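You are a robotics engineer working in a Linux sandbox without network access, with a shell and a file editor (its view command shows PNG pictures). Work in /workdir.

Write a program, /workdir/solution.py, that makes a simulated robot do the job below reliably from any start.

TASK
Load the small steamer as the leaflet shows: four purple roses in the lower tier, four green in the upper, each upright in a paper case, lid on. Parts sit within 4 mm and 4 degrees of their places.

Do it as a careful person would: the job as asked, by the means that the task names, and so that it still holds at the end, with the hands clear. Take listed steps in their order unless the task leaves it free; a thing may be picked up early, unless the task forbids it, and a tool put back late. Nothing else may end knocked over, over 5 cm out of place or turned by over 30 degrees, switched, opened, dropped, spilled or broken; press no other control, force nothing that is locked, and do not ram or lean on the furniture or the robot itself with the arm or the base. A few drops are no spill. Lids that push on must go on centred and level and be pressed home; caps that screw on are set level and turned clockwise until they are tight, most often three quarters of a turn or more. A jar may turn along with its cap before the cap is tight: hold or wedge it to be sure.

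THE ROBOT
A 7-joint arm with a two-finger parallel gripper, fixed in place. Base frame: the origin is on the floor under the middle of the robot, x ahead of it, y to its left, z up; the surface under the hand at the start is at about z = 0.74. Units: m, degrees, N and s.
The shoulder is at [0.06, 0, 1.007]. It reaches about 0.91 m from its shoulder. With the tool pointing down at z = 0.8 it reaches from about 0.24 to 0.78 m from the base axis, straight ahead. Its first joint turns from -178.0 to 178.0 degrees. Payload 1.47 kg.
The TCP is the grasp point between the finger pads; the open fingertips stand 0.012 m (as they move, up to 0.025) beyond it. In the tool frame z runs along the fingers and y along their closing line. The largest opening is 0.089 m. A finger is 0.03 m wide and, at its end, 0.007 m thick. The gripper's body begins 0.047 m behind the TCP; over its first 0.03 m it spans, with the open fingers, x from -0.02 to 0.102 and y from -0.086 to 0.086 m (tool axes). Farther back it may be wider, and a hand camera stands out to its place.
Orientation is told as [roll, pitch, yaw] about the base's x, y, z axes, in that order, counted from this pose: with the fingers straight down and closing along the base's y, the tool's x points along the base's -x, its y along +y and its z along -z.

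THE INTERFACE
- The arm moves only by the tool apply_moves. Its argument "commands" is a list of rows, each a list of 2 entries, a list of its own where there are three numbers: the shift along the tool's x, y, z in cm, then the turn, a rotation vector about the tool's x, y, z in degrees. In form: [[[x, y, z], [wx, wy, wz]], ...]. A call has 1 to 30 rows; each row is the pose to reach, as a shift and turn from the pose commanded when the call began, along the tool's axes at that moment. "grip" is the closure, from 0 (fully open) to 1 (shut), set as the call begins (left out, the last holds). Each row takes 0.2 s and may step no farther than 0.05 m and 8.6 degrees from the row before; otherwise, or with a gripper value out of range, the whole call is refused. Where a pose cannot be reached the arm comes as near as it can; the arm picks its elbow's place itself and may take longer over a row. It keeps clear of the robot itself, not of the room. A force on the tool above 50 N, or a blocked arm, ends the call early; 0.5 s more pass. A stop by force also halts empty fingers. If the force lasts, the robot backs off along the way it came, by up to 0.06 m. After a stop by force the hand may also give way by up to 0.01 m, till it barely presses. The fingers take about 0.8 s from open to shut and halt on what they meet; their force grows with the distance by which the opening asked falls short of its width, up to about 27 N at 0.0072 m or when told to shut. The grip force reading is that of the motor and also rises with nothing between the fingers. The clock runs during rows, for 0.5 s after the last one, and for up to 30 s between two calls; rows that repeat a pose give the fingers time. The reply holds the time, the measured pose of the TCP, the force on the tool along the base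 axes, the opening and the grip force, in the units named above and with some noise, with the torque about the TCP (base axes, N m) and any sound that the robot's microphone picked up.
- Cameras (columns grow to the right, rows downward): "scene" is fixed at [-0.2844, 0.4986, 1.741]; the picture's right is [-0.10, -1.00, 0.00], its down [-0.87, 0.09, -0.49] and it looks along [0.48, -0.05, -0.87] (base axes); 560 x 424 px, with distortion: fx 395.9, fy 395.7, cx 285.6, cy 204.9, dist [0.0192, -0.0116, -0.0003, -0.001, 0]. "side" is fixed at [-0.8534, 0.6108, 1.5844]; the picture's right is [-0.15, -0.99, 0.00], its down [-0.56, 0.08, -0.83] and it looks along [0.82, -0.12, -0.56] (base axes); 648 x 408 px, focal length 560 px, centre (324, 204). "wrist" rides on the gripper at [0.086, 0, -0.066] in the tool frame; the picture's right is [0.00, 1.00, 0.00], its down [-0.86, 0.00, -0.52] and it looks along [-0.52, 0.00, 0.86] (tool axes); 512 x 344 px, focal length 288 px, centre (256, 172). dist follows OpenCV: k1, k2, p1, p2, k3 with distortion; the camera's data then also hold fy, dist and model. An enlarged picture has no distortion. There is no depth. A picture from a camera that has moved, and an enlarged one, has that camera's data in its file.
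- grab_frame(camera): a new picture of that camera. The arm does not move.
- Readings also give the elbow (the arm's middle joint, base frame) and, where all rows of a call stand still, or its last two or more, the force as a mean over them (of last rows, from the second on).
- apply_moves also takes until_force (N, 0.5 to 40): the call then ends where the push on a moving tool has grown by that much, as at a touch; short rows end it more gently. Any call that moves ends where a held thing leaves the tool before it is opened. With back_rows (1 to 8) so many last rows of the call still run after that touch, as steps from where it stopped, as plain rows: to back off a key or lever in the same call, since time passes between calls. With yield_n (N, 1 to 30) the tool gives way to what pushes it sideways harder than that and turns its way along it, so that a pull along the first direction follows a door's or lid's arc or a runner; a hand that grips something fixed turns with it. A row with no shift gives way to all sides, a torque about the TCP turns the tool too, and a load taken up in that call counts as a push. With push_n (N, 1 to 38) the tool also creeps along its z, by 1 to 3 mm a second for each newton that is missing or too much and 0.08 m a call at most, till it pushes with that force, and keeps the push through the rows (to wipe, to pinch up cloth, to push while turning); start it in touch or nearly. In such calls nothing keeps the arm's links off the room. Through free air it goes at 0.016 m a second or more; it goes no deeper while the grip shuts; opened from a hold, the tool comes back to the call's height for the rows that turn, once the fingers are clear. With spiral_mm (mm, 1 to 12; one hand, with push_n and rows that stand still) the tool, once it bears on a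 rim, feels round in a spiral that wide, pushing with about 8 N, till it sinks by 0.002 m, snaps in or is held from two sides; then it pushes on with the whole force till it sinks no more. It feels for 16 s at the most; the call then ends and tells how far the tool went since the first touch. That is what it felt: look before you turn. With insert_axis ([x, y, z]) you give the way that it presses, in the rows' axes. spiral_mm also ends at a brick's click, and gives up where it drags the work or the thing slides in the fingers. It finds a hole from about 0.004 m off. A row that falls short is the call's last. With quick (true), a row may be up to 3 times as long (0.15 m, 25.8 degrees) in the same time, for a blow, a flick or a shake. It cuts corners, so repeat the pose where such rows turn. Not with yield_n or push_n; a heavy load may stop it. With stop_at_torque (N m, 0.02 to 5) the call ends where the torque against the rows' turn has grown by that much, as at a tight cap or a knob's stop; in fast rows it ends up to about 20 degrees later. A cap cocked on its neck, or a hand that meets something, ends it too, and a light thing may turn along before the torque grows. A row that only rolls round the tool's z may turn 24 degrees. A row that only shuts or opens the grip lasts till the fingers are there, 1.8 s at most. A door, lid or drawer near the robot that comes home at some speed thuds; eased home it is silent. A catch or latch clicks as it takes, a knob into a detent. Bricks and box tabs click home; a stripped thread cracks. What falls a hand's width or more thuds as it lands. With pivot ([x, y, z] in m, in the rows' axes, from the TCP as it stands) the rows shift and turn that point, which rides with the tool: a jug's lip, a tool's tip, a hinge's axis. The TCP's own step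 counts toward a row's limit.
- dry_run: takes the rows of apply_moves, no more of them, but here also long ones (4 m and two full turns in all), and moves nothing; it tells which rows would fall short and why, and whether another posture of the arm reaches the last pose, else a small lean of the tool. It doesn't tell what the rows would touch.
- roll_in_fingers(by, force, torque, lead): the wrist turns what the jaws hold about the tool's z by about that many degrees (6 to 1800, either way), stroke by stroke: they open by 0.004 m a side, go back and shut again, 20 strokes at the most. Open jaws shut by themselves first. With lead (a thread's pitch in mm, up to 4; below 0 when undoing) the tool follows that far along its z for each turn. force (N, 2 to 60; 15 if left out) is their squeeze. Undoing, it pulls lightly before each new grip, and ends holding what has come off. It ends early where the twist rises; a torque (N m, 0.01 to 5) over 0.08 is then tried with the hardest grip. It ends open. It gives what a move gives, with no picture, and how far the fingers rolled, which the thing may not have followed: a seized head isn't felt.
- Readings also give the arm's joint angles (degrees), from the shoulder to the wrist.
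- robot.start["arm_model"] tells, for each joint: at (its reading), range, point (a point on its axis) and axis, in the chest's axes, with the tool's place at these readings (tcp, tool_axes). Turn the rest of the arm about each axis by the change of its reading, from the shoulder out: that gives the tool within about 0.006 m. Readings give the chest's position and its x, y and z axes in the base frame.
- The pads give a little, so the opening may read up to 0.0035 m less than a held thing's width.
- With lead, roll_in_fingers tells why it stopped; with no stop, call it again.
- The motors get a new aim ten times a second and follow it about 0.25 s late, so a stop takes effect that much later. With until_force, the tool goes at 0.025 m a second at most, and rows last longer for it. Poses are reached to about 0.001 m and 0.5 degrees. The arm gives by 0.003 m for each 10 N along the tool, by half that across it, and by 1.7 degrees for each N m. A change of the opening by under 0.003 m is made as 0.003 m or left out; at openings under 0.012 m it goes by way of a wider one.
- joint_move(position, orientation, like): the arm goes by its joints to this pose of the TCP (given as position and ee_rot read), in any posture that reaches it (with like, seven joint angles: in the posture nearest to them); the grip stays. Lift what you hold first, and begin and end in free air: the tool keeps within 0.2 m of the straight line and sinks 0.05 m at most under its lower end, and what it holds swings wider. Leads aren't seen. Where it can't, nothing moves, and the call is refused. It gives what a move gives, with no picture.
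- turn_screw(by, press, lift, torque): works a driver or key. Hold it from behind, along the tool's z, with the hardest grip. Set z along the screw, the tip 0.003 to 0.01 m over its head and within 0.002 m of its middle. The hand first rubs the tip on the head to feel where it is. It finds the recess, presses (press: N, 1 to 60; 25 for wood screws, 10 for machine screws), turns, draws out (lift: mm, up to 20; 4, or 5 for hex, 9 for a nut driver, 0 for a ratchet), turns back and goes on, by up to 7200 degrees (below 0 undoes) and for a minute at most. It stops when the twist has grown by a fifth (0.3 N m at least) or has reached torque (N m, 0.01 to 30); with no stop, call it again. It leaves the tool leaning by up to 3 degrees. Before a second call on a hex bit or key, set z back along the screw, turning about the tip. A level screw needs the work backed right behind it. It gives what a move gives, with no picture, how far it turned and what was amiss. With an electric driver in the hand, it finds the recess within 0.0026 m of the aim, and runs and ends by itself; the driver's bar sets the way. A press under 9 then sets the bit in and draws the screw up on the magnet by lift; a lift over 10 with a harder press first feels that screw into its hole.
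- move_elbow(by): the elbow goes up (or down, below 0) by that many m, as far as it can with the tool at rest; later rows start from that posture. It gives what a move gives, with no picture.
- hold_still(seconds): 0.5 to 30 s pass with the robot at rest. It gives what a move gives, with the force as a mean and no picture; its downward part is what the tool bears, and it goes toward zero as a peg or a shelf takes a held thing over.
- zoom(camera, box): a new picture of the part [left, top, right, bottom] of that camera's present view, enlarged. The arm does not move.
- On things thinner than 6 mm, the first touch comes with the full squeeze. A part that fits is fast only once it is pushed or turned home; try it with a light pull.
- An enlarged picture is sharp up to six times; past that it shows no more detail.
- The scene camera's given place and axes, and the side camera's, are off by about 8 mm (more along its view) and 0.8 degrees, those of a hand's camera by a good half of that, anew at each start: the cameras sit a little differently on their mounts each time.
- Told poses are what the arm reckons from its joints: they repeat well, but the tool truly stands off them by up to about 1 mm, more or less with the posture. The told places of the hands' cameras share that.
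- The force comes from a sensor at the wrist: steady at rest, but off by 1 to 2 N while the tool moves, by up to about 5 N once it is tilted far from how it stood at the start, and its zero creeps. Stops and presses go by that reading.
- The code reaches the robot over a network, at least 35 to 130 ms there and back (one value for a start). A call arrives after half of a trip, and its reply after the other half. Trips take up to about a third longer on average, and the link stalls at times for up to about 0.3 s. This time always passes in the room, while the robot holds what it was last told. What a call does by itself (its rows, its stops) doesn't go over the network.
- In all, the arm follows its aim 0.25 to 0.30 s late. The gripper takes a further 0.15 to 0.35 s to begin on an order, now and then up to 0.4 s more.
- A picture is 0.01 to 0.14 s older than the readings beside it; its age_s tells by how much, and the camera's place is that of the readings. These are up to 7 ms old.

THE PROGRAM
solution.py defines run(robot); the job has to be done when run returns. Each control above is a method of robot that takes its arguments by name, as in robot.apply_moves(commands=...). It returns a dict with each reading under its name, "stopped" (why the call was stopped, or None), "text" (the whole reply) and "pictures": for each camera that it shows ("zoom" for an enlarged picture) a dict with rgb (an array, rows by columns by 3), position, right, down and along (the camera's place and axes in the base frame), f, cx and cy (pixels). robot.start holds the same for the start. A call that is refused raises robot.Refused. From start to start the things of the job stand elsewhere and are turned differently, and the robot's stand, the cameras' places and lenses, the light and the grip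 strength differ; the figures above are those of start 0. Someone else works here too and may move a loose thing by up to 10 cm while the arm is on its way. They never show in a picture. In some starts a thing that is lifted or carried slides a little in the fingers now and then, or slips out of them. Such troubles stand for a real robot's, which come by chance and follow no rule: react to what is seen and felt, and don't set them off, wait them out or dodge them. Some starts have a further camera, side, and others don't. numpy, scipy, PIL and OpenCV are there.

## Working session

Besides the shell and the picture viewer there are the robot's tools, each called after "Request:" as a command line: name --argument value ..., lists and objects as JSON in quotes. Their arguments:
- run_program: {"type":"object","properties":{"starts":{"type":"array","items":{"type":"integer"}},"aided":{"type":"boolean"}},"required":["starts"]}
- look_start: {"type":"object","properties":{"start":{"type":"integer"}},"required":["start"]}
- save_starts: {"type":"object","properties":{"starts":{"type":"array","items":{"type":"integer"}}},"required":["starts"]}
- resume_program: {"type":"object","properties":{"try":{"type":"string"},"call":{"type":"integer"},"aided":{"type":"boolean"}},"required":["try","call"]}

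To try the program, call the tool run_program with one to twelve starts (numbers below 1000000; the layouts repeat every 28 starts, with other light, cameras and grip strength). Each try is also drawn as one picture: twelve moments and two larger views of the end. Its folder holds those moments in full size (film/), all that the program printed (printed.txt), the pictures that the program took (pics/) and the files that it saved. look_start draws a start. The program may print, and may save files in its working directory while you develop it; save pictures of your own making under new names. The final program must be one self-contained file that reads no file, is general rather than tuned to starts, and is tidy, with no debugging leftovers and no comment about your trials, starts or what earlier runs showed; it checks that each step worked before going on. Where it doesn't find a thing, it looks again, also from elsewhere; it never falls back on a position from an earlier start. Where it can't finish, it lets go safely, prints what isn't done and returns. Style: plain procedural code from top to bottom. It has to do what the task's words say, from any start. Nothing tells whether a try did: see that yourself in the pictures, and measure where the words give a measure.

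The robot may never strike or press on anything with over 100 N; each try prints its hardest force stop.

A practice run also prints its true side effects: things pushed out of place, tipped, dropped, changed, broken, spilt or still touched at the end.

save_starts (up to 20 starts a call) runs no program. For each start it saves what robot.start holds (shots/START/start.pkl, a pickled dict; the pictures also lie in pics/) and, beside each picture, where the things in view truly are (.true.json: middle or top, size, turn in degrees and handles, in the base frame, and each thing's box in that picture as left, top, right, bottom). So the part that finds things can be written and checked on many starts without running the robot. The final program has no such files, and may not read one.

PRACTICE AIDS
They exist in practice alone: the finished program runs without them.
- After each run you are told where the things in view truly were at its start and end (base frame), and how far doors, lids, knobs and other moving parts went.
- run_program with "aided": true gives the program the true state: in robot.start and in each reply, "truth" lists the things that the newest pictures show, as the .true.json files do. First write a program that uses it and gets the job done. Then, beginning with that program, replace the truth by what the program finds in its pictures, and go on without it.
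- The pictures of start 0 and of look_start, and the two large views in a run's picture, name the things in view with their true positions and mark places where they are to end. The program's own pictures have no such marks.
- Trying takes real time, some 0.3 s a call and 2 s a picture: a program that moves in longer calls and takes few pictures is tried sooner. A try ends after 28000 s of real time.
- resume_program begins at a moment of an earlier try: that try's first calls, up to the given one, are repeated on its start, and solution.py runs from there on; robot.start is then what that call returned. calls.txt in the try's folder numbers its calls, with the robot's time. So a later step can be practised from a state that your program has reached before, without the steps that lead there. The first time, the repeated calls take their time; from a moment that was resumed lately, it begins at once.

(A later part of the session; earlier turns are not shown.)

Request:
run_program --starts '[26,28,29,30,32,33,34,35,39,47,49,52]' --aided true

```text
start 26: the program ran to its end; ended at 914 s after 481 calls; force stops 0; side effects: none; picture: runs/027_start26/film.png
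truly, at the start (base frame, m): small steamer pan middle [0.551, 0.456, 0.77], turned -41.0 degrees; small steamer tier middle [0.366, 0.703, 0.776], turned -46.0 degrees; paper case middle [0.352, 0.44, 0.748], turned -41.0 degrees; purple dough rose middle [0.673, -0.044, 0.758], turned 125.0 degrees; paper case middle [0.319, 0.537, 0.748], turned -4.0 degrees; purple dough rose middle [0.625, 0.091, 0.758], turned -9.0 degrees; paper case middle [0.236, 0.593, 0.748], turned -2.0 degrees; purple dough rose middle [0.705, 0.041, 0.758], turned -157.0 degrees; paper case middle [0.163, 0.656, 0.748], turned -44.0 degrees; purple dough rose middle [0.84, 0.024, 0.758], turned -137.0 degrees; small steamer tier middle [0.737, 0.251, 0.776], turned -37.0 degrees; paper case middle [0.247, 0.479, 0.748], turned -46.0 degrees; green dough rose middle [0.484, 0.153, 0.758], turned -77.0 degrees; paper case middle [0.193, 0.411, 0.748], turned 27.0 degrees; green dough rose middle [0.795, -0.088, 0.758], turned 151.0 degrees; paper case middle [0.12, 0.513, 0.748], turned 144.0 degrees
truly, at the end (base frame, m): small steamer pan middle [0.551, 0.456, 0.77], turned -41.0 degrees; small steamer tier middle [0.551, 0.456, 0.886], turned -41.0 degrees; paper case middle [0.554, 0.4, 0.873], turned -87.0 degrees; paper case middle [0.495, 0.453, 0.812], turned 149.0 degrees; purple dough rose middle [0.495, 0.451, 0.825], turned 44.0 degrees; paper case middle [0.547, 0.511, 0.812], turned 49.0 degrees; paper case middle [0.608, 0.46, 0.812], turned -140.0 degrees; purple dough rose middle [0.606, 0.461, 0.825], turned -131.0 degrees; small steamer tier middle [0.551, 0.456, 0.825], turned -41.0 degrees; paper case middle [0.546, 0.512, 0.873], turned 26.0 degrees; green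 dough rose middle [0.493, 0.452, 0.886], turned -29.0 degrees; paper case middle [0.494, 0.453, 0.873], turned 62.0 degrees; green dough rose middle [0.606, 0.459, 0.886], turned 166.0 degrees; paper case middle [0.605, 0.46, 0.873], turned 4.0 degrees; green dough rose middle [0.547, 0.511, 0.886], turned 79.0 degrees; paper case middle [0.554, 0.401, 0.812], turned -86.0 degrees
[60] measure pan 0.46 0.215 [ 0.36 -1.63  0.  ]
[70] measure tier 0.46 0.212 [-1.49 -2.61  0.  ]
[76] hover tier 36 0.056 [-0.03  0.7   0.  ]
[93] in hand 18 [-0.51  1.71  0.2 ] [ 1.23 -0.33 -0.05] 3.0
[98] left 0.0
[105] seated tier 44 [-0.01  0.42 -0.29] [ 0.48 -0.12 -0.08] world [-0.27 -0.32] from pan [-0.27 -0.32]
[509] measure tier 0.45 0.192 [ 0.92 -5.17  0.  ]
[513] hover tier 40 0.066 [-0.52  0.41  0.  ]
[532] in hand 23 [-0.49  0.69 -1.49] [ 0.69  0.57 -0.23] 3.5
[537] left 0.0
[544] seated tier 48 [-0.25  0.44 -0.71] [ 0.46 -0.22 -0.07] world [-0.1 -0.5] from pan [-0.11 -0.66]
[874] measure lid 0.36 0.148 [ 1.57 -0.81  0.  ]
[880] hover lid 0.28 0.113 [ 0.39 -0.99  0.  ]
[897] lid in hand 0.103
[897] in hand 0.32 [ 0.22 -0.66 -0.25] [-0.   -0.    0.08] 0.9
[903] left 0.0
[911] lid on 0.162
[911] seated lid 0.38 [-1.12  0.15 -2.19] [ 0.    0.   -0.12] world [-0.86 -0.75] from pan [-0.85 -0.89]
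[914] The steamer is loaded.
[914] end; real 1258 views 103

start 28: the program ran to its end; ended at 1001 s after 485 calls; force stops 0; side effects: none; picture: runs/027_start28/film.png
truly, at the start (base frame, m): small steamer pan middle [0.443, 0.487, 0.77], turned -47.0 degrees; small steamer tier middle [0.266, 0.668, 0.776], turned -46.0 degrees; paper case middle [0.237, 0.494, 0.748], turned -39.0 degrees; purple dough rose middle [0.51, 0.216, 0.758], turned -8.0 degrees; paper case middle [0.17, 0.541, 0.748], turned -28.0 degrees; purple dough rose middle [0.714, 0.087, 0.758], turned 23.0 degrees; paper case middle [0.08, 0.644, 0.748], turned -166.0 degrees; purple dough rose middle [0.667, -0.064, 0.758], turned -56.0 degrees; paper case middle [-0.014, 0.777, 0.748], turned 145.0 degrees; purple dough rose middle [0.552, 0.125, 0.758], turned 76.0 degrees; small steamer tier middle [0.665, 0.267, 0.776], turned -41.0 degrees; paper case middle [0.138, 0.458, 0.748], turned -56.0 degrees; green dough rose middle [0.414, 0.225, 0.758], turned 73.0 degrees; paper case middle [0.107, 0.797, 0.748], turned -64.0 degrees; green dough rose middle [0.449, 0.112, 0.758], turned 57.0 degrees; paper case middle [0.032, 0.52, 0.748], turned -29.0 degrees
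truly, at the end (base frame, m): small steamer pan middle [0.443, 0.487, 0.77], turned -47.0 degrees; small steamer tier middle [0.442, 0.486, 0.886], turned -47.0 degrees; paper case middle [0.385, 0.488, 0.873], turned 98.0 degrees; purple dough rose middle [0.439, 0.429, 0.825], turned -50.0 degrees; paper case middle [0.446, 0.542, 0.873], turned 32.0 degrees; purple dough rose middle [0.444, 0.542, 0.825], turned 104.0 degrees; paper case middle [0.44, 0.43, 0.812], turned 29.0 degrees; purple dough rose middle [0.496, 0.485, 0.825], turned -45.0 degrees; paper case middle [0.444, 0.543, 0.812], turned 53.0 degrees; purple dough rose middle [0.387, 0.487, 0.825], turned -169.0 degrees; small steamer tier middle [0.443, 0.487, 0.825], turned 133.0 degrees; paper case middle [0.44, 0.43, 0.873], turned -155.0 degrees; green dough rose middle [0.387, 0.488, 0.886], turned 144.0 degrees; paper case middle [0.497, 0.485, 0.812], turned -114.0 degrees; green dough rose middle [0.44, 0.43, 0.886], turned 93.0 degrees; paper case middle [0.497, 0.484, 0.873], turned -63.0 degrees
[76] measure pan 0.44 0.196 [ 0.69 -0.55  0.  ]
[86] measure tier 0.43 0.182 [ 0.43 -1.97  0.  ]
[92] hover tier 38 0.023 [-0.96  0.37  0.  ]
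[117] in hand 22 [-0.92  0.4  -4.33] [ 1.09 -0.16 -0.67] 6.7
[124] left 0.0
[132] seated tier 45 [ 0.85  1.16 -0.47] [-0.5  -0.04 -0.08] world [1.43 0.17] from pan [1.43 0.17]
[164] Setback: the paper case has slid in the fingers
[542] measure tier 0.42 0.158 [ 1.32 -0.49  0.  ]
[546] hover tier 41 0.058 [-0.9  0.3  0. ]
[564] in hand 26 [-0.44  1.86 -1.13] [ 0.64  0.33 -0.59] 3.5
[569] left 0.0
[575] seated tier 48 [ 0.75  1.49 -0.57] [ 0.42 -0.11 -0.39] world [-1.6  -0.46] from pan [-0.89 -0.38]
[923] measure lid 0.32 0.129 [ 1.93 -1.49  0.  ]
[928] hover lid 0.26 0.111 [0.24 0.35 0.  ]
[939] Setback: the lid is not in the hand
[959] measure lid 0.32 0.122 [ 2.44 -1.38  0.  ]
[964] hover lid 0.29 0.123 [-1.65 -0.34  0.  ]
[983] lid in hand 0.107
[983] in hand 0.3 [ 0.67 -0.33 -0.15] [-0.   -0.    0.66] 2.2
[988] left 0.0
[998] lid on 0.152
[998] seated lid 0.36 [-0.54 -0.58  0.51] [ 0.    0.   -0.22] world [-0.79  0.01] from pan [-1.17 -0.31]
[1001] The steamer is loaded.
[1001] end; real 1356 views 109

start 29: the program ran to its end; ended at 1137 s after 560 calls; force stops 0; side effects: none; picture: runs/027_start29/film.png
truly, at the start (base frame, m): small steamer pan middle [0.671, -0.03, 0.77], turned -84.0 degrees; small steamer tier middle [0.661, 0.239, 0.776], turned -89.0 degrees; paper case middle [0.5, 0.118, 0.748], turned -88.0 degrees; purple dough rose middle [0.603, -0.207, 0.758], turned 121.0 degrees; paper case middle [0.513, 0.2, 0.748], turned -79.0 degrees; purple dough rose middle [0.714, -0.202, 0.758], turned 116.0 degrees; paper case middle [0.487, 0.295, 0.748], turned -79.0 degrees; purple dough rose middle [0.552, -0.397, 0.758], turned -66.0 degrees; paper case middle [0.496, 0.526, 0.748], turned -140.0 degrees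; purple dough rose middle [0.491, -0.186, 0.758], turned -10.0 degrees; small steamer tier middle [0.737, -0.447, 0.776], turned 85.0 degrees; paper case middle [0.39, 0.147, 0.748], turned -102.0 degrees; green dough rose middle [0.453, -0.275, 0.758], turned -142.0 degrees; paper case middle [0.683, 0.416, 0.748], turned -46.0 degrees; green dough rose middle [0.368, -0.224, 0.758], turned -134.0 degrees; paper case middle [0.398, 0.24, 0.748], turned -66.0 degrees
truly, at the end (base frame, m): small steamer pan middle [0.673, -0.029, 0.77], turned -84.0 degrees; small steamer tier middle [0.673, -0.03, 0.825], turned 95.0 degrees; paper case middle [0.708, 0.015, 0.873], turned 18.0 degrees; purple dough rose middle [0.634, -0.072, 0.825], turned -11.0 degrees; paper case middle [0.716, -0.066, 0.873], turned 147.0 degrees; purple dough rose middle [0.708, 0.013, 0.825], turned -117.0 degrees; paper case middle [0.635, -0.072, 0.812], turned 177.0 degrees; purple dough rose middle [0.714, -0.065, 0.825], turned -46.0 degrees; paper case middle [0.709, 0.013, 0.812], turned -52.0 degrees; purple dough rose middle [0.626, 0.005, 0.825], turned -32.0 degrees; small steamer tier middle [0.672, -0.03, 0.886], turned 95.0 degrees; paper case middle [0.629, 0.007, 0.873], turned -73.0 degrees; green dough rose middle [0.635, -0.075, 0.886], turned 66.0 degrees; paper case middle [0.715, -0.065, 0.812], turned -121.0 degrees; green dough rose middle [0.63, 0.007, 0.886], turned -51.0 degrees; paper case middle [0.636, -0.074, 0.873], turned 47.0 degrees
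[130] measure pan 0.39 0.154 [-1.35  0.21  0.  ]
[139] measure tier 0.4 0.145 [ 0.27 -0.35  0.  ]
[142] hover tier 38 0.052 [-1.15  0.24  0.  ]
[151] Setback: the tier is not in the hand
[167] measure pan 0.38 0.153 [ 0.21 -0.34  0.  ]
[176] measure tier 0.39 0.142 [-0.45 -0.27  0.  ]
[179] hover tier 42 0.054 [-0.81  0.15  0.  ]
[201] in hand 24 [-0.68  0.73 -1.15] [ 0.72  0.03 -0.42] 2.9
[207] left 0.0
[215] seated tier 42 [ 0.58  1.89 -0.34] [-0.22  0.06 -0.69] world [ 1.94 -0.39] from pan [ 1.94 -0.39]
[284] Setback: the paper case is not in the hand
[612] measure tier 0.39 0.146 [-0.25 -1.71  0.  ]
[620] hover tier 30 0.068 [-0.54 -0.09  0.  ]
[640] in hand 26 [-1.07  1.61 -0.9 ] [ 1.01 -0.31 -0.75] 4.6
[645] left 0.0
[651] seated tier 48 [ 0.16  0.39 -0.47] [ 0.14 -0.1  -0.72] world [-0.4   0.12] from pan [0.65 0.05]
[856] Setback: the green rose has slid in the fingers
[1030] Setback: the green rose has slid in the fingers
[1096] measure lid 0.31 0.104 [-2.2  -2.08  0.  ]
[1102] hover lid 0.29 0.137 [-0.74  0.45  0.  ]
[1120] lid in hand 0.064
[1120] in hand 0.22 [ 0.26  0.17 -0.  ] [-0.    0.   -0.12] 0.6
[1124] left 0.0
[1134] lid on 0.137
[1134] seated lid 0.34 [-1.44  0.01 -0.18] [ 0.    0.   -0.14] world [ 0.09 -1.44] from pan [ 0.43 -1.32]
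[1137] The steamer is loaded.
[1137] end; real 1536 views 130

start 30: the program ran to its end; ended at 1125 s after 586 calls; force stops 0; side effects: none; picture: runs/027_start30/film.png
truly, at the start (base frame, m): small steamer pan middle [0.595, 0.458, 0.77], turned -45.0 degrees; small steamer tier middle [0.392, 0.614, 0.776], turned -43.0 degrees; paper case middle [0.332, 0.437, 0.748], turned -41.0 degrees; purple dough rose middle [0.677, 0.028, 0.758], turned 148.0 degrees; paper case middle [0.292, 0.512, 0.748], turned -37.0 degrees; purple dough rose middle [0.634, 0.184, 0.758], turned -53.0 degrees; paper case middle [0.219, 0.585, 0.748], turned -11.0 degrees; purple dough rose middle [0.872, 0.121, 0.758], turned 55.0 degrees; paper case middle [0.031, 0.66, 0.748], turned 21.0 degrees; purple dough rose middle [0.837, 0.055, 0.758], turned 44.0 degrees; small steamer tier middle [0.752, 0.25, 0.776], turned -45.0 degrees; paper case middle [0.248, 0.414, 0.748], turned -144.0 degrees; green dough rose middle [0.565, 0.224, 0.758], turned -80.0 degrees; paper case middle [0.242, 0.742, 0.748], turned 130.0 degrees; green dough rose middle [0.501, 0.132, 0.758], turned 127.0 degrees; paper case middle [0.146, 0.495, 0.748], turned -7.0 degrees
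truly, at the end (base frame, m): small steamer pan middle [0.595, 0.458, 0.77], turned -45.0 degrees; small steamer tier middle [0.595, 0.458, 0.825], turned -46.0 degrees; paper case middle [0.598, 0.514, 0.873], turned 49.0 degrees; purple dough rose middle [0.594, 0.401, 0.825], turned 76.0 degrees; paper case middle [0.651, 0.455, 0.873], turned -149.0 degrees; purple dough rose middle [0.54, 0.46, 0.825], turned 87.0 degrees; paper case middle [0.54, 0.46, 0.812], turned 97.0 degrees; purple dough rose middle [0.597, 0.513, 0.825], turned 110.0 degrees; paper case middle [0.595, 0.514, 0.812], turned -3.0 degrees; purple dough rose middle [0.65, 0.456, 0.825], turned 9.0 degrees; small steamer tier middle [0.595, 0.458, 0.886], turned -47.0 degrees; paper case middle [0.539, 0.46, 0.873], turned 67.0 degrees; green dough rose middle [0.593, 0.401, 0.886], turned -44.0 degrees; paper case middle [0.65, 0.456, 0.812], turned 55.0 degrees; green dough rose middle [0.539, 0.461, 0.886], turned -135.0 degrees; paper case middle [0.592, 0.401, 0.873], turned -124.0 degrees
[67] measure pan 0.47 0.188 [ 1.34 -0.64  0.  ]
[76] measure tier 0.44 0.171 [ 2.33 -0.72  0.  ]
[79] hover tier 32 0.0 [-0.97  0.22  0.  ]
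[90] Setback: the tier is not in the hand
[106] measure pan 0.47 0.187 [-0.14 -0.    0.  ]
[115] measure tier 0.45 0.189 [ 0.55 -0.58  0.  ]
[118] hover tier 33 0.012 [-0.88  0.21  0.  ]
[136] in hand 14 [-0.46  1.15 -0.15] [ 0.82  0.62 -0.79] 3.2
[141] left 0.0
[148] seated tier 41 [-0.01  0.35  0.27] [ 0.39  0.31 -0.7 ] world [-0.24 -0.25] from pan [-0.24 -0.25]
[208] Setback: the paper case is not in the hand
[373] Setback: the purple rose is not in the hand
[536] Setback: the purple rose has slid in the fingers
[650] measure tier 0.45 0.203 [ 0.35 -2.31  0.  ]
[658] hover tier 36 0.042 [-0.62  0.52  0.  ]
[676] in hand 16 [-0.79  0.41 -1.86] [ 0.6  -0.56 -0.33] 4.0
[680] left 0.0
[687] seated tier 49 [-0.05 -0.28 -0.02] [ 0.49  0.02 -0.77] world [0.23 0.15] from pan [0.07 0.08]
[829] Setback: the paper case is not in the hand
[1081] measure lid 0.41 0.196 [ 1.24 -1.11  0.  ]
[1086] hover lid 0.31 0.143 [ 0.66 -0.85  0.  ]
[1107] lid in hand 0.13
[1107] in hand 0.31 [ 1.46 -1.04 -1.42] [-0.   0.   0.1] 2.5
[1111] left 0.0
[1122] lid on 0.179
[1122] seated lid 0.41 [-0.5   0.73  1.14] [0.   0.   0.47] world [-0.86  0.2 ] from pan [-0.82  0.27]
[1125] The steamer is loaded.
[1125] end; real 1464 views 129

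start 32: the program ran to its end; ended at 1052 s after 532 calls; force stops 0; side effects: none; picture: runs/027_start32/film.png
truly, at the start (base frame, m): small steamer pan middle [0.525, 0.513, 0.77], turned -44.0 degrees; small steamer tier middle [0.327, 0.674, 0.776], turned -45.0 degrees; paper case middle [0.461, 0.182, 0.748], turned -156.0 degrees; purple dough rose middle [0.605, 0.264, 0.758], turned 19.0 degrees; paper case middle [0.021, 0.697, 0.748], turned -52.0 degrees; purple dough rose middle [0.638, 0.082, 0.758], turned -124.0 degrees; paper case middle [0.131, 0.745, 0.748], turned 77.0 degrees; purple dough rose middle [0.664, 0.156, 0.758], turned -150.0 degrees; paper case middle [0.156, 0.592, 0.748], turned 40.0 degrees; purple dough rose middle [0.741, 0.119, 0.758], turned -80.0 degrees; small steamer tier middle [0.864, 0.248, 0.776], turned 138.0 degrees; paper case middle [0.26, 0.415, 0.748], turned -87.0 degrees; green dough rose middle [0.721, 0.401, 0.758], turned -162.0 degrees; paper case middle [0.322, 0.489, 0.748], turned -41.0 degrees; green dough rose middle [0.524, 0.122, 0.758], turned 91.0 degrees; paper case middle [-0.032, 0.626, 0.748], turned -47.0 degrees
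truly, at the end (base frame, m): small steamer pan middle [0.525, 0.513, 0.77], turned -44.0 degrees; small steamer tier middle [0.524, 0.513, 0.825], turned -45.0 degrees; paper case middle [0.524, 0.457, 0.873], turned 164.0 degrees; purple dough rose middle [0.47, 0.513, 0.825], turned 127.0 degrees; paper case middle [0.581, 0.511, 0.812], turned -144.0 degrees; purple dough rose middle [0.523, 0.457, 0.825], turned 138.0 degrees; paper case middle [0.526, 0.568, 0.812], turned 81.0 degrees; purple dough rose middle [0.58, 0.511, 0.825], turned -126.0 degrees; paper case middle [0.525, 0.456, 0.812], turned -126.0 degrees; purple dough rose middle [0.525, 0.567, 0.825], turned -4.0 degrees; small steamer tier middle [0.524, 0.513, 0.886], turned 135.0 degrees; paper case middle [0.468, 0.514, 0.873], turned -39.0 degrees; green dough rose middle [0.524, 0.57, 0.886], turned -110.0 degrees; paper case middle [0.581, 0.511, 0.873], turned -9.0 degrees; green dough rose middle [0.525, 0.455, 0.886], turned 119.0 degrees; paper case middle [0.469, 0.512, 0.812], turned 34.0 degrees
[92] measure pan 0.45 0.153 [ 2.73 -0.21  0.  ]
[101] measure tier 0.45 0.183 [ 3.04 -0.02  0.  ]
[103] hover tier 28 0.008 [-1.08 -0.18  0.  ]
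[122] in hand 20 [-0.48  1.61  0.12] [ 0.57  0.82 -0.78] 3.6
[127] left 0.0
[134] seated tier 43 [ 0.82  0.35 -0.23] [ 0.27  0.3  -0.81] world [-0.82  0.33] from pan [-0.82  0.33]
[418] Setback: the purple rose has slid in the fingers
[468] Setback: the purple rose has slid in the fingers
[615] measure tier 0.43 0.18 [ 0.41 -1.54  0.  ]
[622] hover tier 38 0.083 [-0.54  0.48  0.  ]
[643] in hand 24 [-2.29  0.71 -1.47] [ 1.26 -0.42 -0.93] 5.9
[647] left 0.0
[654] seated tier 49 [ 1.8   0.23 -0.51] [ 0.4   0.34 -0.16] world [-1.43  1.12] from pan [-1.63  1.3 ]
[1012] measure lid 0.37 0.18 [ 0.83 -0.85  0.  ]
[1018] hover lid 0.29 0.1 [-0.64 -0.02  0.  ]
[1035] lid in hand 0.131
[1035] in hand 0.31 [-0.75 -0.54 -2.5 ] [0.   0.   0.12] 2.8
[1040] left 0.0
[1049] lid on 0.168
[1049] seated lid 0.39 [-0.17  0.14 -0.33] [0.   0.   0.16] world [-0.22 -0.02] from pan [-1.06  0.68]
[1052] The steamer is loaded.
[1052] end; real 1401 views 115

start 33: the program ran to its end; ended at 1064 s after 512 calls; force stops 0; side effects: none; picture: runs/027_start33/film.png
truly, at the start (base frame, m): small steamer pan middle [0.55, 0.386, 0.77], turned -46.0 degrees; small steamer tier middle [0.353, 0.563, 0.776], turned -41.0 degrees; paper case middle [0.323, 0.323, 0.748], turned 52.0 degrees; purple dough rose middle [0.63, 0.131, 0.758], turned -38.0 degrees; paper case middle [0.267, 0.439, 0.748], turned 6.0 degrees; purple dough rose middle [0.658, -0.016, 0.758], turned -36.0 degrees; paper case middle [0.047, 0.463, 0.748], turned -131.0 degrees; purple dough rose middle [0.751, -0.18, 0.758], turned -80.0 degrees; paper case middle [0.167, 0.481, 0.748], turned -33.0 degrees; purple dough rose middle [0.531, 0.154, 0.758], turned 72.0 degrees; small steamer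 tier middle [0.81, 0.11, 0.776], turned -129.0 degrees; paper case middle [0.235, 0.266, 0.748], turned 35.0 degrees; green dough rose middle [0.343, 0.092, 0.758], turned -47.0 degrees; paper case middle [0.168, 0.321, 0.748], turned -30.0 degrees; green dough rose middle [0.495, 0.086, 0.758], turned 158.0 degrees; paper case middle [0.115, 0.406, 0.748], turned -19.0 degrees
truly, at the end (base frame, m): small steamer pan middle [0.55, 0.386, 0.77], turned -46.0 degrees; small steamer tier middle [0.551, 0.385, 0.825], turned -47.0 degrees; paper case middle [0.606, 0.383, 0.873], turned 77.0 degrees; purple dough rose middle [0.547, 0.329, 0.825], turned -7.0 degrees; paper case middle [0.548, 0.329, 0.812], turned 143.0 degrees; purple dough rose middle [0.554, 0.441, 0.825], turned 54.0 degrees; paper case middle [0.494, 0.387, 0.812], turned -115.0 degrees; purple dough rose middle [0.608, 0.385, 0.825], turned -66.0 degrees; paper case middle [0.553, 0.442, 0.812], turned -89.0 degrees; purple dough rose middle [0.494, 0.388, 0.825], turned -83.0 degrees; small steamer tier middle [0.551, 0.385, 0.886], turned -47.0 degrees; paper case middle [0.495, 0.388, 0.873], turned -117.0 degrees; green dough rose middle [0.496, 0.389, 0.886], turned -25.0 degrees; paper case middle [0.548, 0.331, 0.873], turned 85.0 degrees; green dough rose middle [0.548, 0.332, 0.886], turned 111.0 degrees; paper case middle [0.554, 0.441, 0.873], turned -90.0 degrees
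[146] measure pan 0.45 0.181 [-1.92  0.09  0.  ]
[157] measure tier 0.44 0.198 [ 0.84 -1.15  0.  ]
[160] hover tier 35 0.036 [-0.88  0.49  0.  ]
[179] in hand 17 [-0.37  0.73 -1.  ] [ 0.67  0.57 -0.51] 3.1
[184] left 0.0
[191] seated tier 44 [-0.52  0.22 -0.14] [ 0.49  0.19 -0.45] world [ 0.2  -0.53] from pan [ 0.2  -0.53]
[613] measure tier 0.42 0.174 [ 0.68 -0.28  0.  ]
[618] hover tier 34 0.039 [-0.82  0.39  0.  ]
[638] in hand 27 [-0.94  1.24 -0.3 ] [ 0.56  0.24 -0.27] 2.3
[644] left 0.0
[651] seated tier 47 [-1.03 -0.61 -0.69] [ 0.32 -0.08 -0.47] world [ 1.15 -0.34] from pan [ 1.33 -0.6 ]
[1021] measure lid 0.35 0.15 [2.86 0.68 0.  ]
[1026] hover lid 0.29 0.123 [ 1.26 -0.21  0.  ]
[1045] lid in hand 0.14
[1045] in hand 0.32 [ 1.7  -1.01 -0.6 ] [-0.   -0.    0.36] 2.8
[1051] left 0.0
[1060] lid on 0.14
[1060] seated lid 0.37 [0.3 0.5 0.3] [0.   0.   0.36] world [-0.12  0.57] from pan [0.64 0.27]
[1064] The steamer is loaded.
[1064] end; real 1439 views 116

start 34: the program ran to its end; ended at 1080 s after 535 calls; force stops 0; side effects: none; picture: runs/027_start34/film.png
truly, at the start (base frame, m): small steamer pan middle [0.552, 0.385, 0.77], turned -47.0 degrees; small steamer tier middle [0.339, 0.551, 0.776], turned -57.0 degrees; paper case middle [0.28, 0.277, 0.748], turned -30.0 degrees; purple dough rose middle [0.506, 0.079, 0.758], turned -36.0 degrees; paper case middle [0.277, 0.385, 0.748], turned -42.0 degrees; purple dough rose middle [0.576, 0.135, 0.758], turned -59.0 degrees; paper case middle [0.148, 0.496, 0.748], turned -9.0 degrees; purple dough rose middle [0.659, -0.086, 0.758], turned 150.0 degrees; paper case middle [0.203, 0.677, 0.748], turned -132.0 degrees; purple dough rose middle [0.84, -0.096, 0.758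], turned -11.0 degrees; small steamer tier middle [0.769, 0.087, 0.776], turned 139.0 degrees; paper case middle [0.119, 0.4, 0.748], turned 53.0 degrees; green dough rose middle [0.483, -0.005, 0.758], turned 64.0 degrees; paper case middle [0.169, 0.331, 0.748], turned -24.0 degrees; green dough rose middle [0.557, 0.033, 0.758], turned -127.0 degrees; paper case middle [0.045, 0.545, 0.748], turned 155.0 degrees
truly, at the end (base frame, m): small steamer pan middle [0.552, 0.385, 0.77], turned -47.0 degrees; small steamer tier middle [0.553, 0.384, 0.825], turned 134.0 degrees; paper case middle [0.551, 0.328, 0.873], turned -92.0 degrees; purple dough rose middle [0.495, 0.385, 0.825], turned 21.0 degrees; paper case middle [0.608, 0.382, 0.873], turned -33.0 degrees; purple dough rose middle [0.551, 0.327, 0.825], turned -6.0 degrees; paper case middle [0.552, 0.33, 0.812], turned -128.0 degrees; purple dough rose middle [0.554, 0.44, 0.825], turned -110.0 degrees; paper case middle [0.609, 0.382, 0.812], turned 174.0 degrees; purple dough rose middle [0.609, 0.382, 0.825], turned 2.0 degrees; small steamer tier middle [0.552, 0.384, 0.886], turned 134.0 degrees; paper case middle [0.554, 0.44, 0.873], turned -163.0 degrees; green dough rose middle [0.496, 0.384, 0.886], turned 107.0 degrees; paper case middle [0.496, 0.385, 0.873], turned 175.0 degrees; green dough rose middle [0.552, 0.327, 0.886], turned 89.0 degrees; paper case middle [0.555, 0.44, 0.812], turned -147.0 degrees
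[86] measure pan 0.45 0.169 [-0.06 -0.72  0.  ]
[95] measure tier 0.43 0.172 [ 0.7  -0.82  0.  ]
[98] hover tier 33 0.014 [-0.93  0.51  0.  ]
[123] in hand 19 [ 1.36 -1.46 -0.46] [-1.34  0.32  0.18] 3.4
[128] left 0.0
[135] seated tier 44 [ 0.98  0.48 -0.13] [-0.42 -0.01  0.07] world [ 1.02 -0.38] from pan [ 1.02 -0.38]
[512] measure tier 0.44 0.186 [-1.89 -0.69  0.  ]
[519] hover tier 37 0.013 [0.88 0.53 0.  ]
[539] in hand 22 [-0.38  1.7  -1.36] [ 1.37 -0.69  0.07] 4.8
[544] left 0.0
[550] seated tier 48 [-0.1   0.53 -0.43] [ 0.46 -0.12  0.23] world [-0.32 -0.43] from pan [ 0.22 -0.73]
[613] Setback: the paper case is not in the hand
[828] Setback: the green rose is not in the hand
[855] Setback: the green rose has slid in the fingers
[1038] measure lid 0.39 0.18 [ 1.25 -0.25  0.  ]
[1043] hover lid 0.29 0.121 [ 0.26 -1.14  0.  ]
[1062] lid in hand 0.09
[1062] in hand 0.28 [ 0.18 -1.59 -0.5 ] [-0.    0.    0.46] 2.5
[1067] left 0.0
[1076] lid on 0.169
[1076] seated lid 0.39 [0.03 0.59 0.96] [ 0.    0.   -0.12] world [-0.39  0.44] from pan [-0.35  0.22]
[1080] The steamer is loaded.
[1080] end; real 1438 views 117

start 35: the program ran to its end; ended at 957 s after 501 calls; force stops 0; side effects: none; picture: runs/027_start35/film.png
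truly, at the start (base frame, m): small steamer pan middle [0.594, 0.437, 0.77], turned -42.0 degrees; small steamer tier middle [0.381, 0.619, 0.776], turned -47.0 degrees; paper case middle [0.341, 0.432, 0.748], turned -177.0 degrees; purple dough rose middle [0.61, 0.212, 0.758], turned 23.0 degrees; paper case middle [0.249, 0.782, 0.748], turned -94.0 degrees; purple dough rose middle [0.709, 0.12, 0.758], turned 153.0 degrees; paper case middle [0.253, 0.531, 0.748], turned -127.0 degrees; purple dough rose middle [0.716, -0.117, 0.758], turned 110.0 degrees; paper case middle [0.208, 0.69, 0.748], turned 167.0 degrees; purple dough rose middle [0.86, 0.021, 0.758], turned 142.0 degrees; small steamer tier middle [0.797, 0.256, 0.776], turned -51.0 degrees; paper case middle [0.3, 0.329, 0.748], turned -48.0 degrees; green dough rose middle [0.527, 0.174, 0.758], turned -126.0 degrees; paper case middle [0.225, 0.386, 0.748], turned 33.0 degrees; green dough rose middle [0.608, 0.054, 0.758], turned 37.0 degrees; paper case middle [0.166, 0.489, 0.748], turned -29.0 degrees
truly, at the end (base frame, m): small steamer pan middle [0.594, 0.437, 0.77], turned -42.0 degrees; small steamer tier middle [0.595, 0.437, 0.825], turned -43.0 degrees; paper case middle [0.651, 0.439, 0.873], turned -169.0 degrees; purple dough rose middle [0.54, 0.434, 0.825], turned 175.0 degrees; paper case middle [0.652, 0.438, 0.812], turned -144.0 degrees; purple dough rose middle [0.597, 0.381, 0.825], turned 170.0 degrees; paper case middle [0.537, 0.435, 0.812], turned 0.0 degrees; purple dough rose middle [0.592, 0.494, 0.825], turned -135.0 degrees; paper case middle [0.592, 0.492, 0.812], turned -180.0 degrees; purple dough rose middle [0.651, 0.44, 0.825], turned 133.0 degrees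; small steamer tier middle [0.595, 0.437, 0.886], turned -43.0 degrees; paper case middle [0.538, 0.436, 0.873], turned 156.0 degrees; green dough rose middle [0.538, 0.436, 0.886], turned -23.0 degrees; paper case middle [0.596, 0.381, 0.873], turned -48.0 degrees; green dough rose middle [0.596, 0.382, 0.886], turned -74.0 degrees; paper case middle [0.592, 0.493, 0.873], turned -77.0 degrees
[73] measure pan 0.46 0.193 [ 0.51 -0.89  0.  ]
[81] measure tier 0.47 0.198 [ 0.96 -1.3   0.  ]
[84] hover tier 37 0.04 [-0.64  0.46  0.  ]
[101] in hand 11 [0.27 1.   0.2 ] [ 0.81 -0.21 -0.28] 2.0
[107] left 0.0
[114] seated tier 43 [-0.61 -0.05 -0.23] [ 0.46 -0.19 -0.55] world [ 0.48 -0.37] from pan [ 0.48 -0.37]
[364] Setback: the purple rose is not in the hand
[500] measure tier 0.47 0.191 [ 0.88 -2.64  0.  ]
[507] hover tier 34 0.054 [-0.04  0.92  0.  ]
[526] in hand 17 [-0.27  0.87 -1.26] [ 0.62 -0.36 -0.34] 3.2
[530] left 0.0
[537] seated tier 47 [ 0.29 -0.52 -0.15] [ 0.27 -0.23 -0.44] world [0.15 0.58] from pan [0.47 0.37]
[917] measure lid 0.4 0.158 [ 0.78 -1.29  0.  ]
[923] hover lid 0.31 0.137 [ 0.74 -0.48  0.  ]
[941] lid in hand 0.095
[941] in hand 0.32 [ 0.69 -0.47  0.25] [ 0.   0.  -0.6] 2.1
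[945] left 0.0
[954] lid on 0.162
[954] seated lid 0.4 [-0.31  0.84  0.42] [0.  0.  0.6] world [-0.82  0.36] from pan [-0.65  0.69]
[957] The steamer is loaded.
[957] end; real 1325 views 109

start 39: the program ran to its end; ended at 935 s after 473 calls; force stops 0; side effects: none; picture: runs/027_start39/film.png
truly, at the start (base frame, m): small steamer pan middle [0.496, 0.47, 0.77], turned 44.0 degrees; small steamer tier middle [0.265, 0.761, 0.776], turned -140.0 degrees; paper case middle [0.403, 0.672, 0.748], turned 157.0 degrees; purple dough rose middle [0.419, 0.242, 0.758], turned -75.0 degrees; paper case middle [0.329, 0.602, 0.748], turned 172.0 degrees; purple dough rose middle [0.525, 0.201, 0.758], turned 69.0 degrees; paper case middle [0.15, 0.575, 0.748], turned -15.0 degrees; purple dough rose middle [0.614, 0.021, 0.758], turned 58.0 degrees; paper case middle [0.016, 0.744, 0.748], turned 100.0 degrees; purple dough rose middle [0.748, 0.047, 0.758], turned -179.0 degrees; small steamer tier middle [0.668, 0.315, 0.776], turned -38.0 degrees; paper case middle [0.27, 0.524, 0.748], turned 36.0 degrees; green dough rose middle [0.379, 0.156, 0.758], turned -163.0 degrees; paper case middle [0.189, 0.43, 0.748], turned -14.0 degrees; green dough rose middle [0.458, 0.122, 0.758], turned 21.0 degrees; paper case middle [0.039, 0.639, 0.748], turned -31.0 degrees
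truly, at the end (base frame, m): small steamer pan middle [0.496, 0.47, 0.77], turned 44.0 degrees; small steamer tier middle [0.498, 0.47, 0.886], turned -137.0 degrees; paper case middle [0.498, 0.526, 0.812], turned 164.0 degrees; purple dough rose middle [0.495, 0.413, 0.825], turned -8.0 degrees; paper case middle [0.441, 0.471, 0.812], turned -88.0 degrees; purple dough rose middle [0.441, 0.471, 0.825], turned -88.0 degrees; paper case middle [0.553, 0.469, 0.873], turned -148.0 degrees; purple dough rose middle [0.553, 0.469, 0.825], turned 77.0 degrees; paper case middle [0.552, 0.468, 0.812], turned 6.0 degrees; purple dough rose middle [0.498, 0.526, 0.825], turned -92.0 degrees; small steamer tier middle [0.498, 0.47, 0.825], turned 44.0 degrees; paper case middle [0.441, 0.472, 0.873], turned -167.0 degrees; green dough rose middle [0.495, 0.415, 0.886], turned -74.0 degrees; paper case middle [0.495, 0.414, 0.873], turned 106.0 degrees; green dough rose middle [0.44, 0.471, 0.886], turned 50.0 degrees; paper case middle [0.499, 0.527, 0.873], turned -14.0 degrees
[105] measure pan 0.34 0.125 [-0.02  0.95  0.  ]
[115] measure tier 0.35 0.141 [ 0.8  -1.07  0.  ]
[121] hover tier 43 0.038 [0.59 0.58 0.  ]
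[139] in hand 17 [-0.79  1.01 -1.75] [ 1.02 -0.5  -0.06] 4.3
[144] left 0.0
[148] seated tier 46 [-1.28  1.38 -0.56] [-0.02 -0.18 -0.09] world [ 1.88 -0.11] from pan [ 1.88 -0.11]
[522] measure tier 0.38 0.169 [0.57 0.13 0.  ]
[529] hover tier 41 0.04 [-0.36 -0.1   0.  ]
[547] in hand 32 [ 0.79 -1.13 -0.96] [-0.88  0.08 -0.2 ] 3.0
[551] left 0.0
[555] seated tier 49 [ 0.35 -1.13 -0.88] [-0.04  0.21 -0.12] world [ 1.03 -0.58] from pan [ 1.89 -0.76]
[893] measure lid 0.3 0.114 [1.01 0.   0.  ]
[898] hover lid 0.25 0.081 [-1.32  0.22  0.  ]
[917] lid in hand 0.069
[917] in hand 0.24 [-0.45 -0.58 -0.15] [ 0.  -0.   1.8] 4.6
[922] left 0.0
[932] lid on 0.117
[932] seated lid 0.34 [ 0.32 -0.74 -1.59] [ 0.    0.   -1.52] world [ 0.75 -0.31] from pan [ 1.75 -0.59]
[935] The steamer is loaded.
[935] end; real 1293 views 107

start 47: the program ran to its end; ended at 997 s after 494 calls; force stops 0; side effects: none; picture: runs/027_start47/film.png
truly, at the start (base frame, m): small steamer pan middle [0.696, -0.043, 0.77], turned 96.0 degrees; small steamer tier middle [0.669, 0.231, 0.776], turned -100.0 degrees; paper case middle [0.447, 0.112, 0.748], turned -96.0 degrees; purple dough rose middle [0.715, -0.25, 0.758], turned -122.0 degrees; paper case middle [0.51, 0.26, 0.748], turned -77.0 degrees; purple dough rose middle [0.587, -0.259, 0.758], turned 110.0 degrees; paper case middle [0.342, 0.114, 0.748], turned -70.0 degrees; purple dough rose middle [0.416, -0.42, 0.758], turned 38.0 degrees; paper case middle [0.421, 0.496, 0.748], turned -115.0 degrees; purple dough rose middle [0.515, -0.418, 0.758], turned -155.0 degrees; small steamer tier middle [0.737, -0.452, 0.776], turned -111.0 degrees; paper case middle [0.513, 0.344, 0.748], turned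 74.0 degrees; green dough rose middle [0.468, -0.153, 0.758], turned 179.0 degrees; paper case middle [0.583, 0.441, 0.748], turned -1.0 degrees; green dough rose middle [0.405, -0.178, 0.758], turned -75.0 degrees; paper case middle [0.413, 0.294, 0.748], turned -49.0 degrees
truly, at the end (base frame, m): small steamer pan middle [0.696, -0.043, 0.77], turned 96.0 degrees; small steamer tier middle [0.696, -0.043, 0.825], turned -84.0 degrees; paper case middle [0.661, -0.085, 0.873], turned -163.0 degrees; purple dough rose middle [0.738, -0.078, 0.825], turned -156.0 degrees; paper case middle [0.738, -0.078, 0.873], turned -82.0 degrees; purple dough rose middle [0.66, -0.086, 0.825], turned 6.0 degrees; paper case middle [0.652, -0.006, 0.873], turned 131.0 degrees; purple dough rose middle [0.65, -0.008, 0.825], turned 135.0 degrees; paper case middle [0.731, 0.001, 0.812], turned -152.0 degrees; purple dough rose middle [0.729, 0.001, 0.825], turned -63.0 degrees; small steamer tier middle [0.695, -0.043, 0.886], turned -85.0 degrees; paper case middle [0.66, -0.087, 0.812], turned -110.0 degrees; green dough rose middle [0.661, -0.086, 0.886], turned 158.0 degrees; paper case middle [0.739, -0.078, 0.812], turned -76.0 degrees; green dough rose middle [0.651, -0.006, 0.886], turned -24.0 degrees; paper case middle [0.731, 0.001, 0.873], turned 31.0 degrees
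[153] measure pan 0.47 0.188 [ 0.18 -0.47  0.  ]
[162] measure tier 0.46 0.184 [ 0.89 -1.16  0.  ]
[164] hover tier 41 0.048 [-0.95  0.38  0.  ]
[183] in hand 18 [-1.    0.83 -0.07] [ 1.21  0.27 -0.37] 2.8
[188] left 0.0
[196] seated tier 42 [-0.6   0.06 -0.41] [ 0.47 -0.33  0.03] world [ 0.   -0.61] from pan [ 0.   -0.61]
[546] measure tier 0.46 0.197 [ 0.3  -1.01  0.  ]
[554] hover tier 33 0.024 [-0.2   0.77  0.  ]
[574] in hand 27 [-0.92  1.33 -0.51] [ 0.63 -0.52 -0.18] 3.0
[580] left 0.0
[586] seated tier 46 [-0.    0.59 -0.56] [ 0.43 -0.36 -0.41] world [-0.59 -0.06] from pan [-0.54 -0.27]
[956] measure lid 0.42 0.194 [ 1.68 -1.06  0.  ]
[961] hover lid 0.32 0.128 [ 0.65 -1.02  0.  ]
[980] lid in hand 0.119
[980] in hand 0.28 [-0.41 -0.91 -0.42] [0.   0.   0.03] 1.1
[984] left 0.0
[994] lid on 0.172
[994] seated lid 0.4 [-0.5   0.98 -0.39] [ 0.    0.   -0.04] world [-0.59  0.93] from pan [-0.84  0.66]
[997] The steamer is loaded.
[997] end; real 1360 views 115

start 49: the program ran to its end; ended at 1144 s after 567 calls; force stops 0; side effects: none; picture: runs/027_start49/film.png
truly, at the start (base frame, m): small steamer pan middle [0.459, 0.436, 0.77], turned 147.0 degrees; small steamer tier middle [0.197, 0.71, 0.776], turned 155.0 degrees; paper case middle [0.257, 0.397, 0.748], turned -71.0 degrees; purple dough rose middle [0.445, 0.106, 0.758], turned 22.0 degrees; paper case middle [0.011, 0.643, 0.748], turned -113.0 degrees; purple dough rose middle [0.536, 0.197, 0.758], turned 134.0 degrees; paper case middle [0.293, 0.532, 0.748], turned 166.0 degrees; purple dough rose middle [0.613, 0.339, 0.758], turned -5.0 degrees; paper case middle [0.085, 0.579, 0.748], turned 38.0 degrees; purple dough rose middle [0.58, 0.025, 0.758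], turned 51.0 degrees; small steamer tier middle [0.751, 0.201, 0.776], turned -130.0 degrees; paper case middle [0.156, 0.37, 0.748], turned 73.0 degrees; green dough rose middle [0.552, 0.278, 0.758], turned -148.0 degrees; paper case middle [0.17, 0.48, 0.748], turned 142.0 degrees; green dough rose middle [0.466, 0.012, 0.758], turned -152.0 degrees; paper case middle [-0.016, 0.501, 0.748], turned 68.0 degrees
truly, at the end (base frame, m): small steamer pan middle [0.459, 0.437, 0.77], turned 147.0 degrees; small steamer tier middle [0.458, 0.437, 0.886], turned -33.0 degrees; paper case middle [0.47, 0.381, 0.873], turned -115.0 degrees; purple dough rose middle [0.403, 0.424, 0.825], turned 67.0 degrees; paper case middle [0.514, 0.447, 0.812], turned -157.0 degrees; purple dough rose middle [0.471, 0.382, 0.825], turned -3.0 degrees; paper case middle [0.404, 0.426, 0.812], turned -35.0 degrees; purple dough rose middle [0.513, 0.448, 0.825], turned 46.0 degrees; paper case middle [0.471, 0.382, 0.812], turned -83.0 degrees; purple dough rose middle [0.447, 0.491, 0.825], turned -163.0 degrees; small steamer tier middle [0.46, 0.437, 0.825], turned 147.0 degrees; paper case middle [0.404, 0.424, 0.873], turned 102.0 degrees; green dough rose middle [0.446, 0.49, 0.886], turned -98.0 degrees; paper case middle [0.447, 0.491, 0.873], turned -128.0 degrees; green dough rose middle [0.403, 0.423, 0.886], turned -5.0 degrees; paper case middle [0.513, 0.449, 0.873], turned 40.0 degrees
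[88] Setback: the arm does not get to its goal
[200] measure pan 0.41 0.174 [-0.51 -1.1   0.  ]
[211] measure tier 0.4 0.164 [ 0.89 -0.41  0.  ]
[214] hover tier 38 0.049 [-0.6   1.07  0.  ]
[233] in hand 13 [ 0.67  0.79 -0.63] [ 0.87  1.02 -0.18] 3.6
[238] left 0.0
[244] seated tier 43 [ 0.35  2.5  -0.4 ] [-0.56 -0.03 -0.08] world [1.66 1.9 ] from pan [1.66 1.9 ]
[340] Setback: the paper case has moved
[457] Setback: the purple rose does not fit between the fingers
[633] measure tier 0.42 0.185 [ 0.26 -0.27  0.  ]
[638] hover tier 38 0.042 [-0.23  0.96  0.  ]
[662] in hand 18 [ 1.55  1.45 -0.05] [0.84 0.32 0.17] 3.1
[666] left 0.0
[673] seated tier 48 [ 1.03  2.44 -0.65] [-0.46 -0.07  0.2 ] world [2.2  1.48] from pan [3.04 2.3 ]
[677] hover tier 36 0.049 [-0.14 -1.52 -0.  ]
[692] in hand 19 [ 0.32 -1.51 -1.97] [-1.23  0.74  0.16] 5.1
[697] left 0.0
[703] seated tier 47 [-0.88  0.48 -0.72] [-0.52  0.06  0.12] world [-0.47  0.88] from pan [-0.73  0.96]
[1103] measure lid 0.33 0.121 [2.55 0.41 0.  ]
[1108] hover lid 0.25 0.081 [ 0.6  -1.11  0.  ]
[1127] lid in hand 0.076
[1127] in hand 0.23 [ 0.39 -0.7  -1.07] [0.   0.   0.57] 2.3
[1132] left 0.0
[1140] lid on 0.138
[1140] seated lid 0.35 [ 0.34 -0.13  1.29] [ 0.    0.   -0.11] world [0.29 0.21] from pan [-0.03  0.8 ]
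[1144] The steamer is loaded.
[1144] end; real 1530 views 132

start 52: the program ran to its end; ended at 1109 s after 534 calls; force stops 0; side effects: none; picture: runs/027_start52/film.png
truly, at the start (base frame, m): small steamer pan middle [0.433, 0.519, 0.77], turned -47.0 degrees; small steamer tier middle [0.145, 0.81, 0.776], turned -61.0 degrees; paper case middle [0.328, 0.725, 0.748], turned 122.0 degrees; purple dough rose middle [0.415, 0.282, 0.758], turned -158.0 degrees; paper case middle [0.056, 0.499, 0.748], turned 98.0 degrees; purple dough rose middle [0.51, 0.244, 0.758], turned 114.0 degrees; paper case middle [0.089, 0.623, 0.748], turned 23.0 degrees; purple dough rose middle [0.737, 0.066, 0.758], turned -45.0 degrees; paper case middle [0.225, 0.551, 0.748], turned -137.0 degrees; purple dough rose middle [0.695, 0.126, 0.758], turned 100.0 degrees; small steamer tier middle [0.639, 0.335, 0.776], turned -52.0 degrees; paper case middle [0.124, 0.441, 0.748], turned -42.0 degrees; green dough rose middle [0.567, 0.128, 0.758], turned 130.0 degrees; paper case middle [-0.069, 0.609, 0.748], turned 5.0 degrees; green dough rose middle [0.414, 0.183, 0.758], turned -68.0 degrees; paper case middle [-0.006, 0.557, 0.748], turned 131.0 degrees
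truly, at the end (base frame, m): small steamer pan middle [0.433, 0.519, 0.77], turned -47.0 degrees; small steamer tier middle [0.433, 0.519, 0.886], turned -47.0 degrees; paper case middle [0.436, 0.573, 0.812], turned 126.0 degrees; purple dough rose middle [0.431, 0.463, 0.825], turned -100.0 degrees; paper case middle [0.377, 0.521, 0.873], turned 120.0 degrees; purple dough rose middle [0.377, 0.52, 0.825], turned -47.0 degrees; paper case middle [0.377, 0.52, 0.812], turned 143.0 degrees; purple dough rose middle [0.436, 0.574, 0.825], turned 154.0 degrees; paper case middle [0.435, 0.575, 0.873], turned -105.0 degrees; purple dough rose middle [0.488, 0.517, 0.825], turned 86.0 degrees; small steamer tier middle [0.432, 0.518, 0.825], turned -47.0 degrees; paper case middle [0.432, 0.463, 0.873], turned 77.0 degrees; green dough rose middle [0.49, 0.518, 0.886], turned 78.0 degrees; paper case middle [0.431, 0.463, 0.812], turned 146.0 degrees; green dough rose middle [0.431, 0.462, 0.886], turned -51.0 degrees; paper case middle [0.49, 0.518, 0.873], turned -18.0 degrees
[134] measure pan 0.46 0.192 [ 1.11 -0.84  0.  ]
[144] measure tier 0.45 0.187 [-0.56 -1.38  0.  ]
[148] hover tier 32 0.066 [0.21 0.47 0.  ]
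[166] in hand 14 [ 0.77  0.54 -1.  ] [ 1.75  0.99 -0.26] 5.2
[171] left 2.0
[178] seated tier 43 [-0.18  1.39  0.13] [0.44 0.04 0.08] world [-0.89 -1.08] from pan [-0.89 -1.08]
[227] Setback: the paper case has moved
[405] Setback: the purple rose has slid in the fingers
[447] Setback: the purple rose has slid in the fingers
[668] measure tier 0.44 0.175 [ 1.36 -1.11  0.  ]
[673] hover tier 34 0.084 [-0.22  0.14  0.  ]
[692] in hand 24 [1.19 1.09 0.36] [0.96 0.23 0.29] 2.7
[697] left 0.0
[702] seated tier 46 [ 0.39  0.31 -0.34] [ 0.32 -0.04  0.25] world [-0.5   0.07] from pan [-0.85 -0.46]
[1067] measure lid 0.37 0.154 [0.26 0.99 0.  ]
[1073] hover lid 0.31 0.133 [-0.18 -0.79  0.  ]
[1092] lid in hand 0.081
[1092] in hand 0.24 [-0.02  0.92 -0.07] [-0.    0.    0.79] 2.5
[1096] left 0.0
[1105] lid on 0.165
[1105] seated lid 0.4 [ 0.35 -0.69 -0.6 ] [ 0.    0.   -1.51] world [ 0.73 -0.25] from pan [ 0.5  -0.56]
[1108] The steamer is loaded.
[1108] end; real 1497 views 123
```

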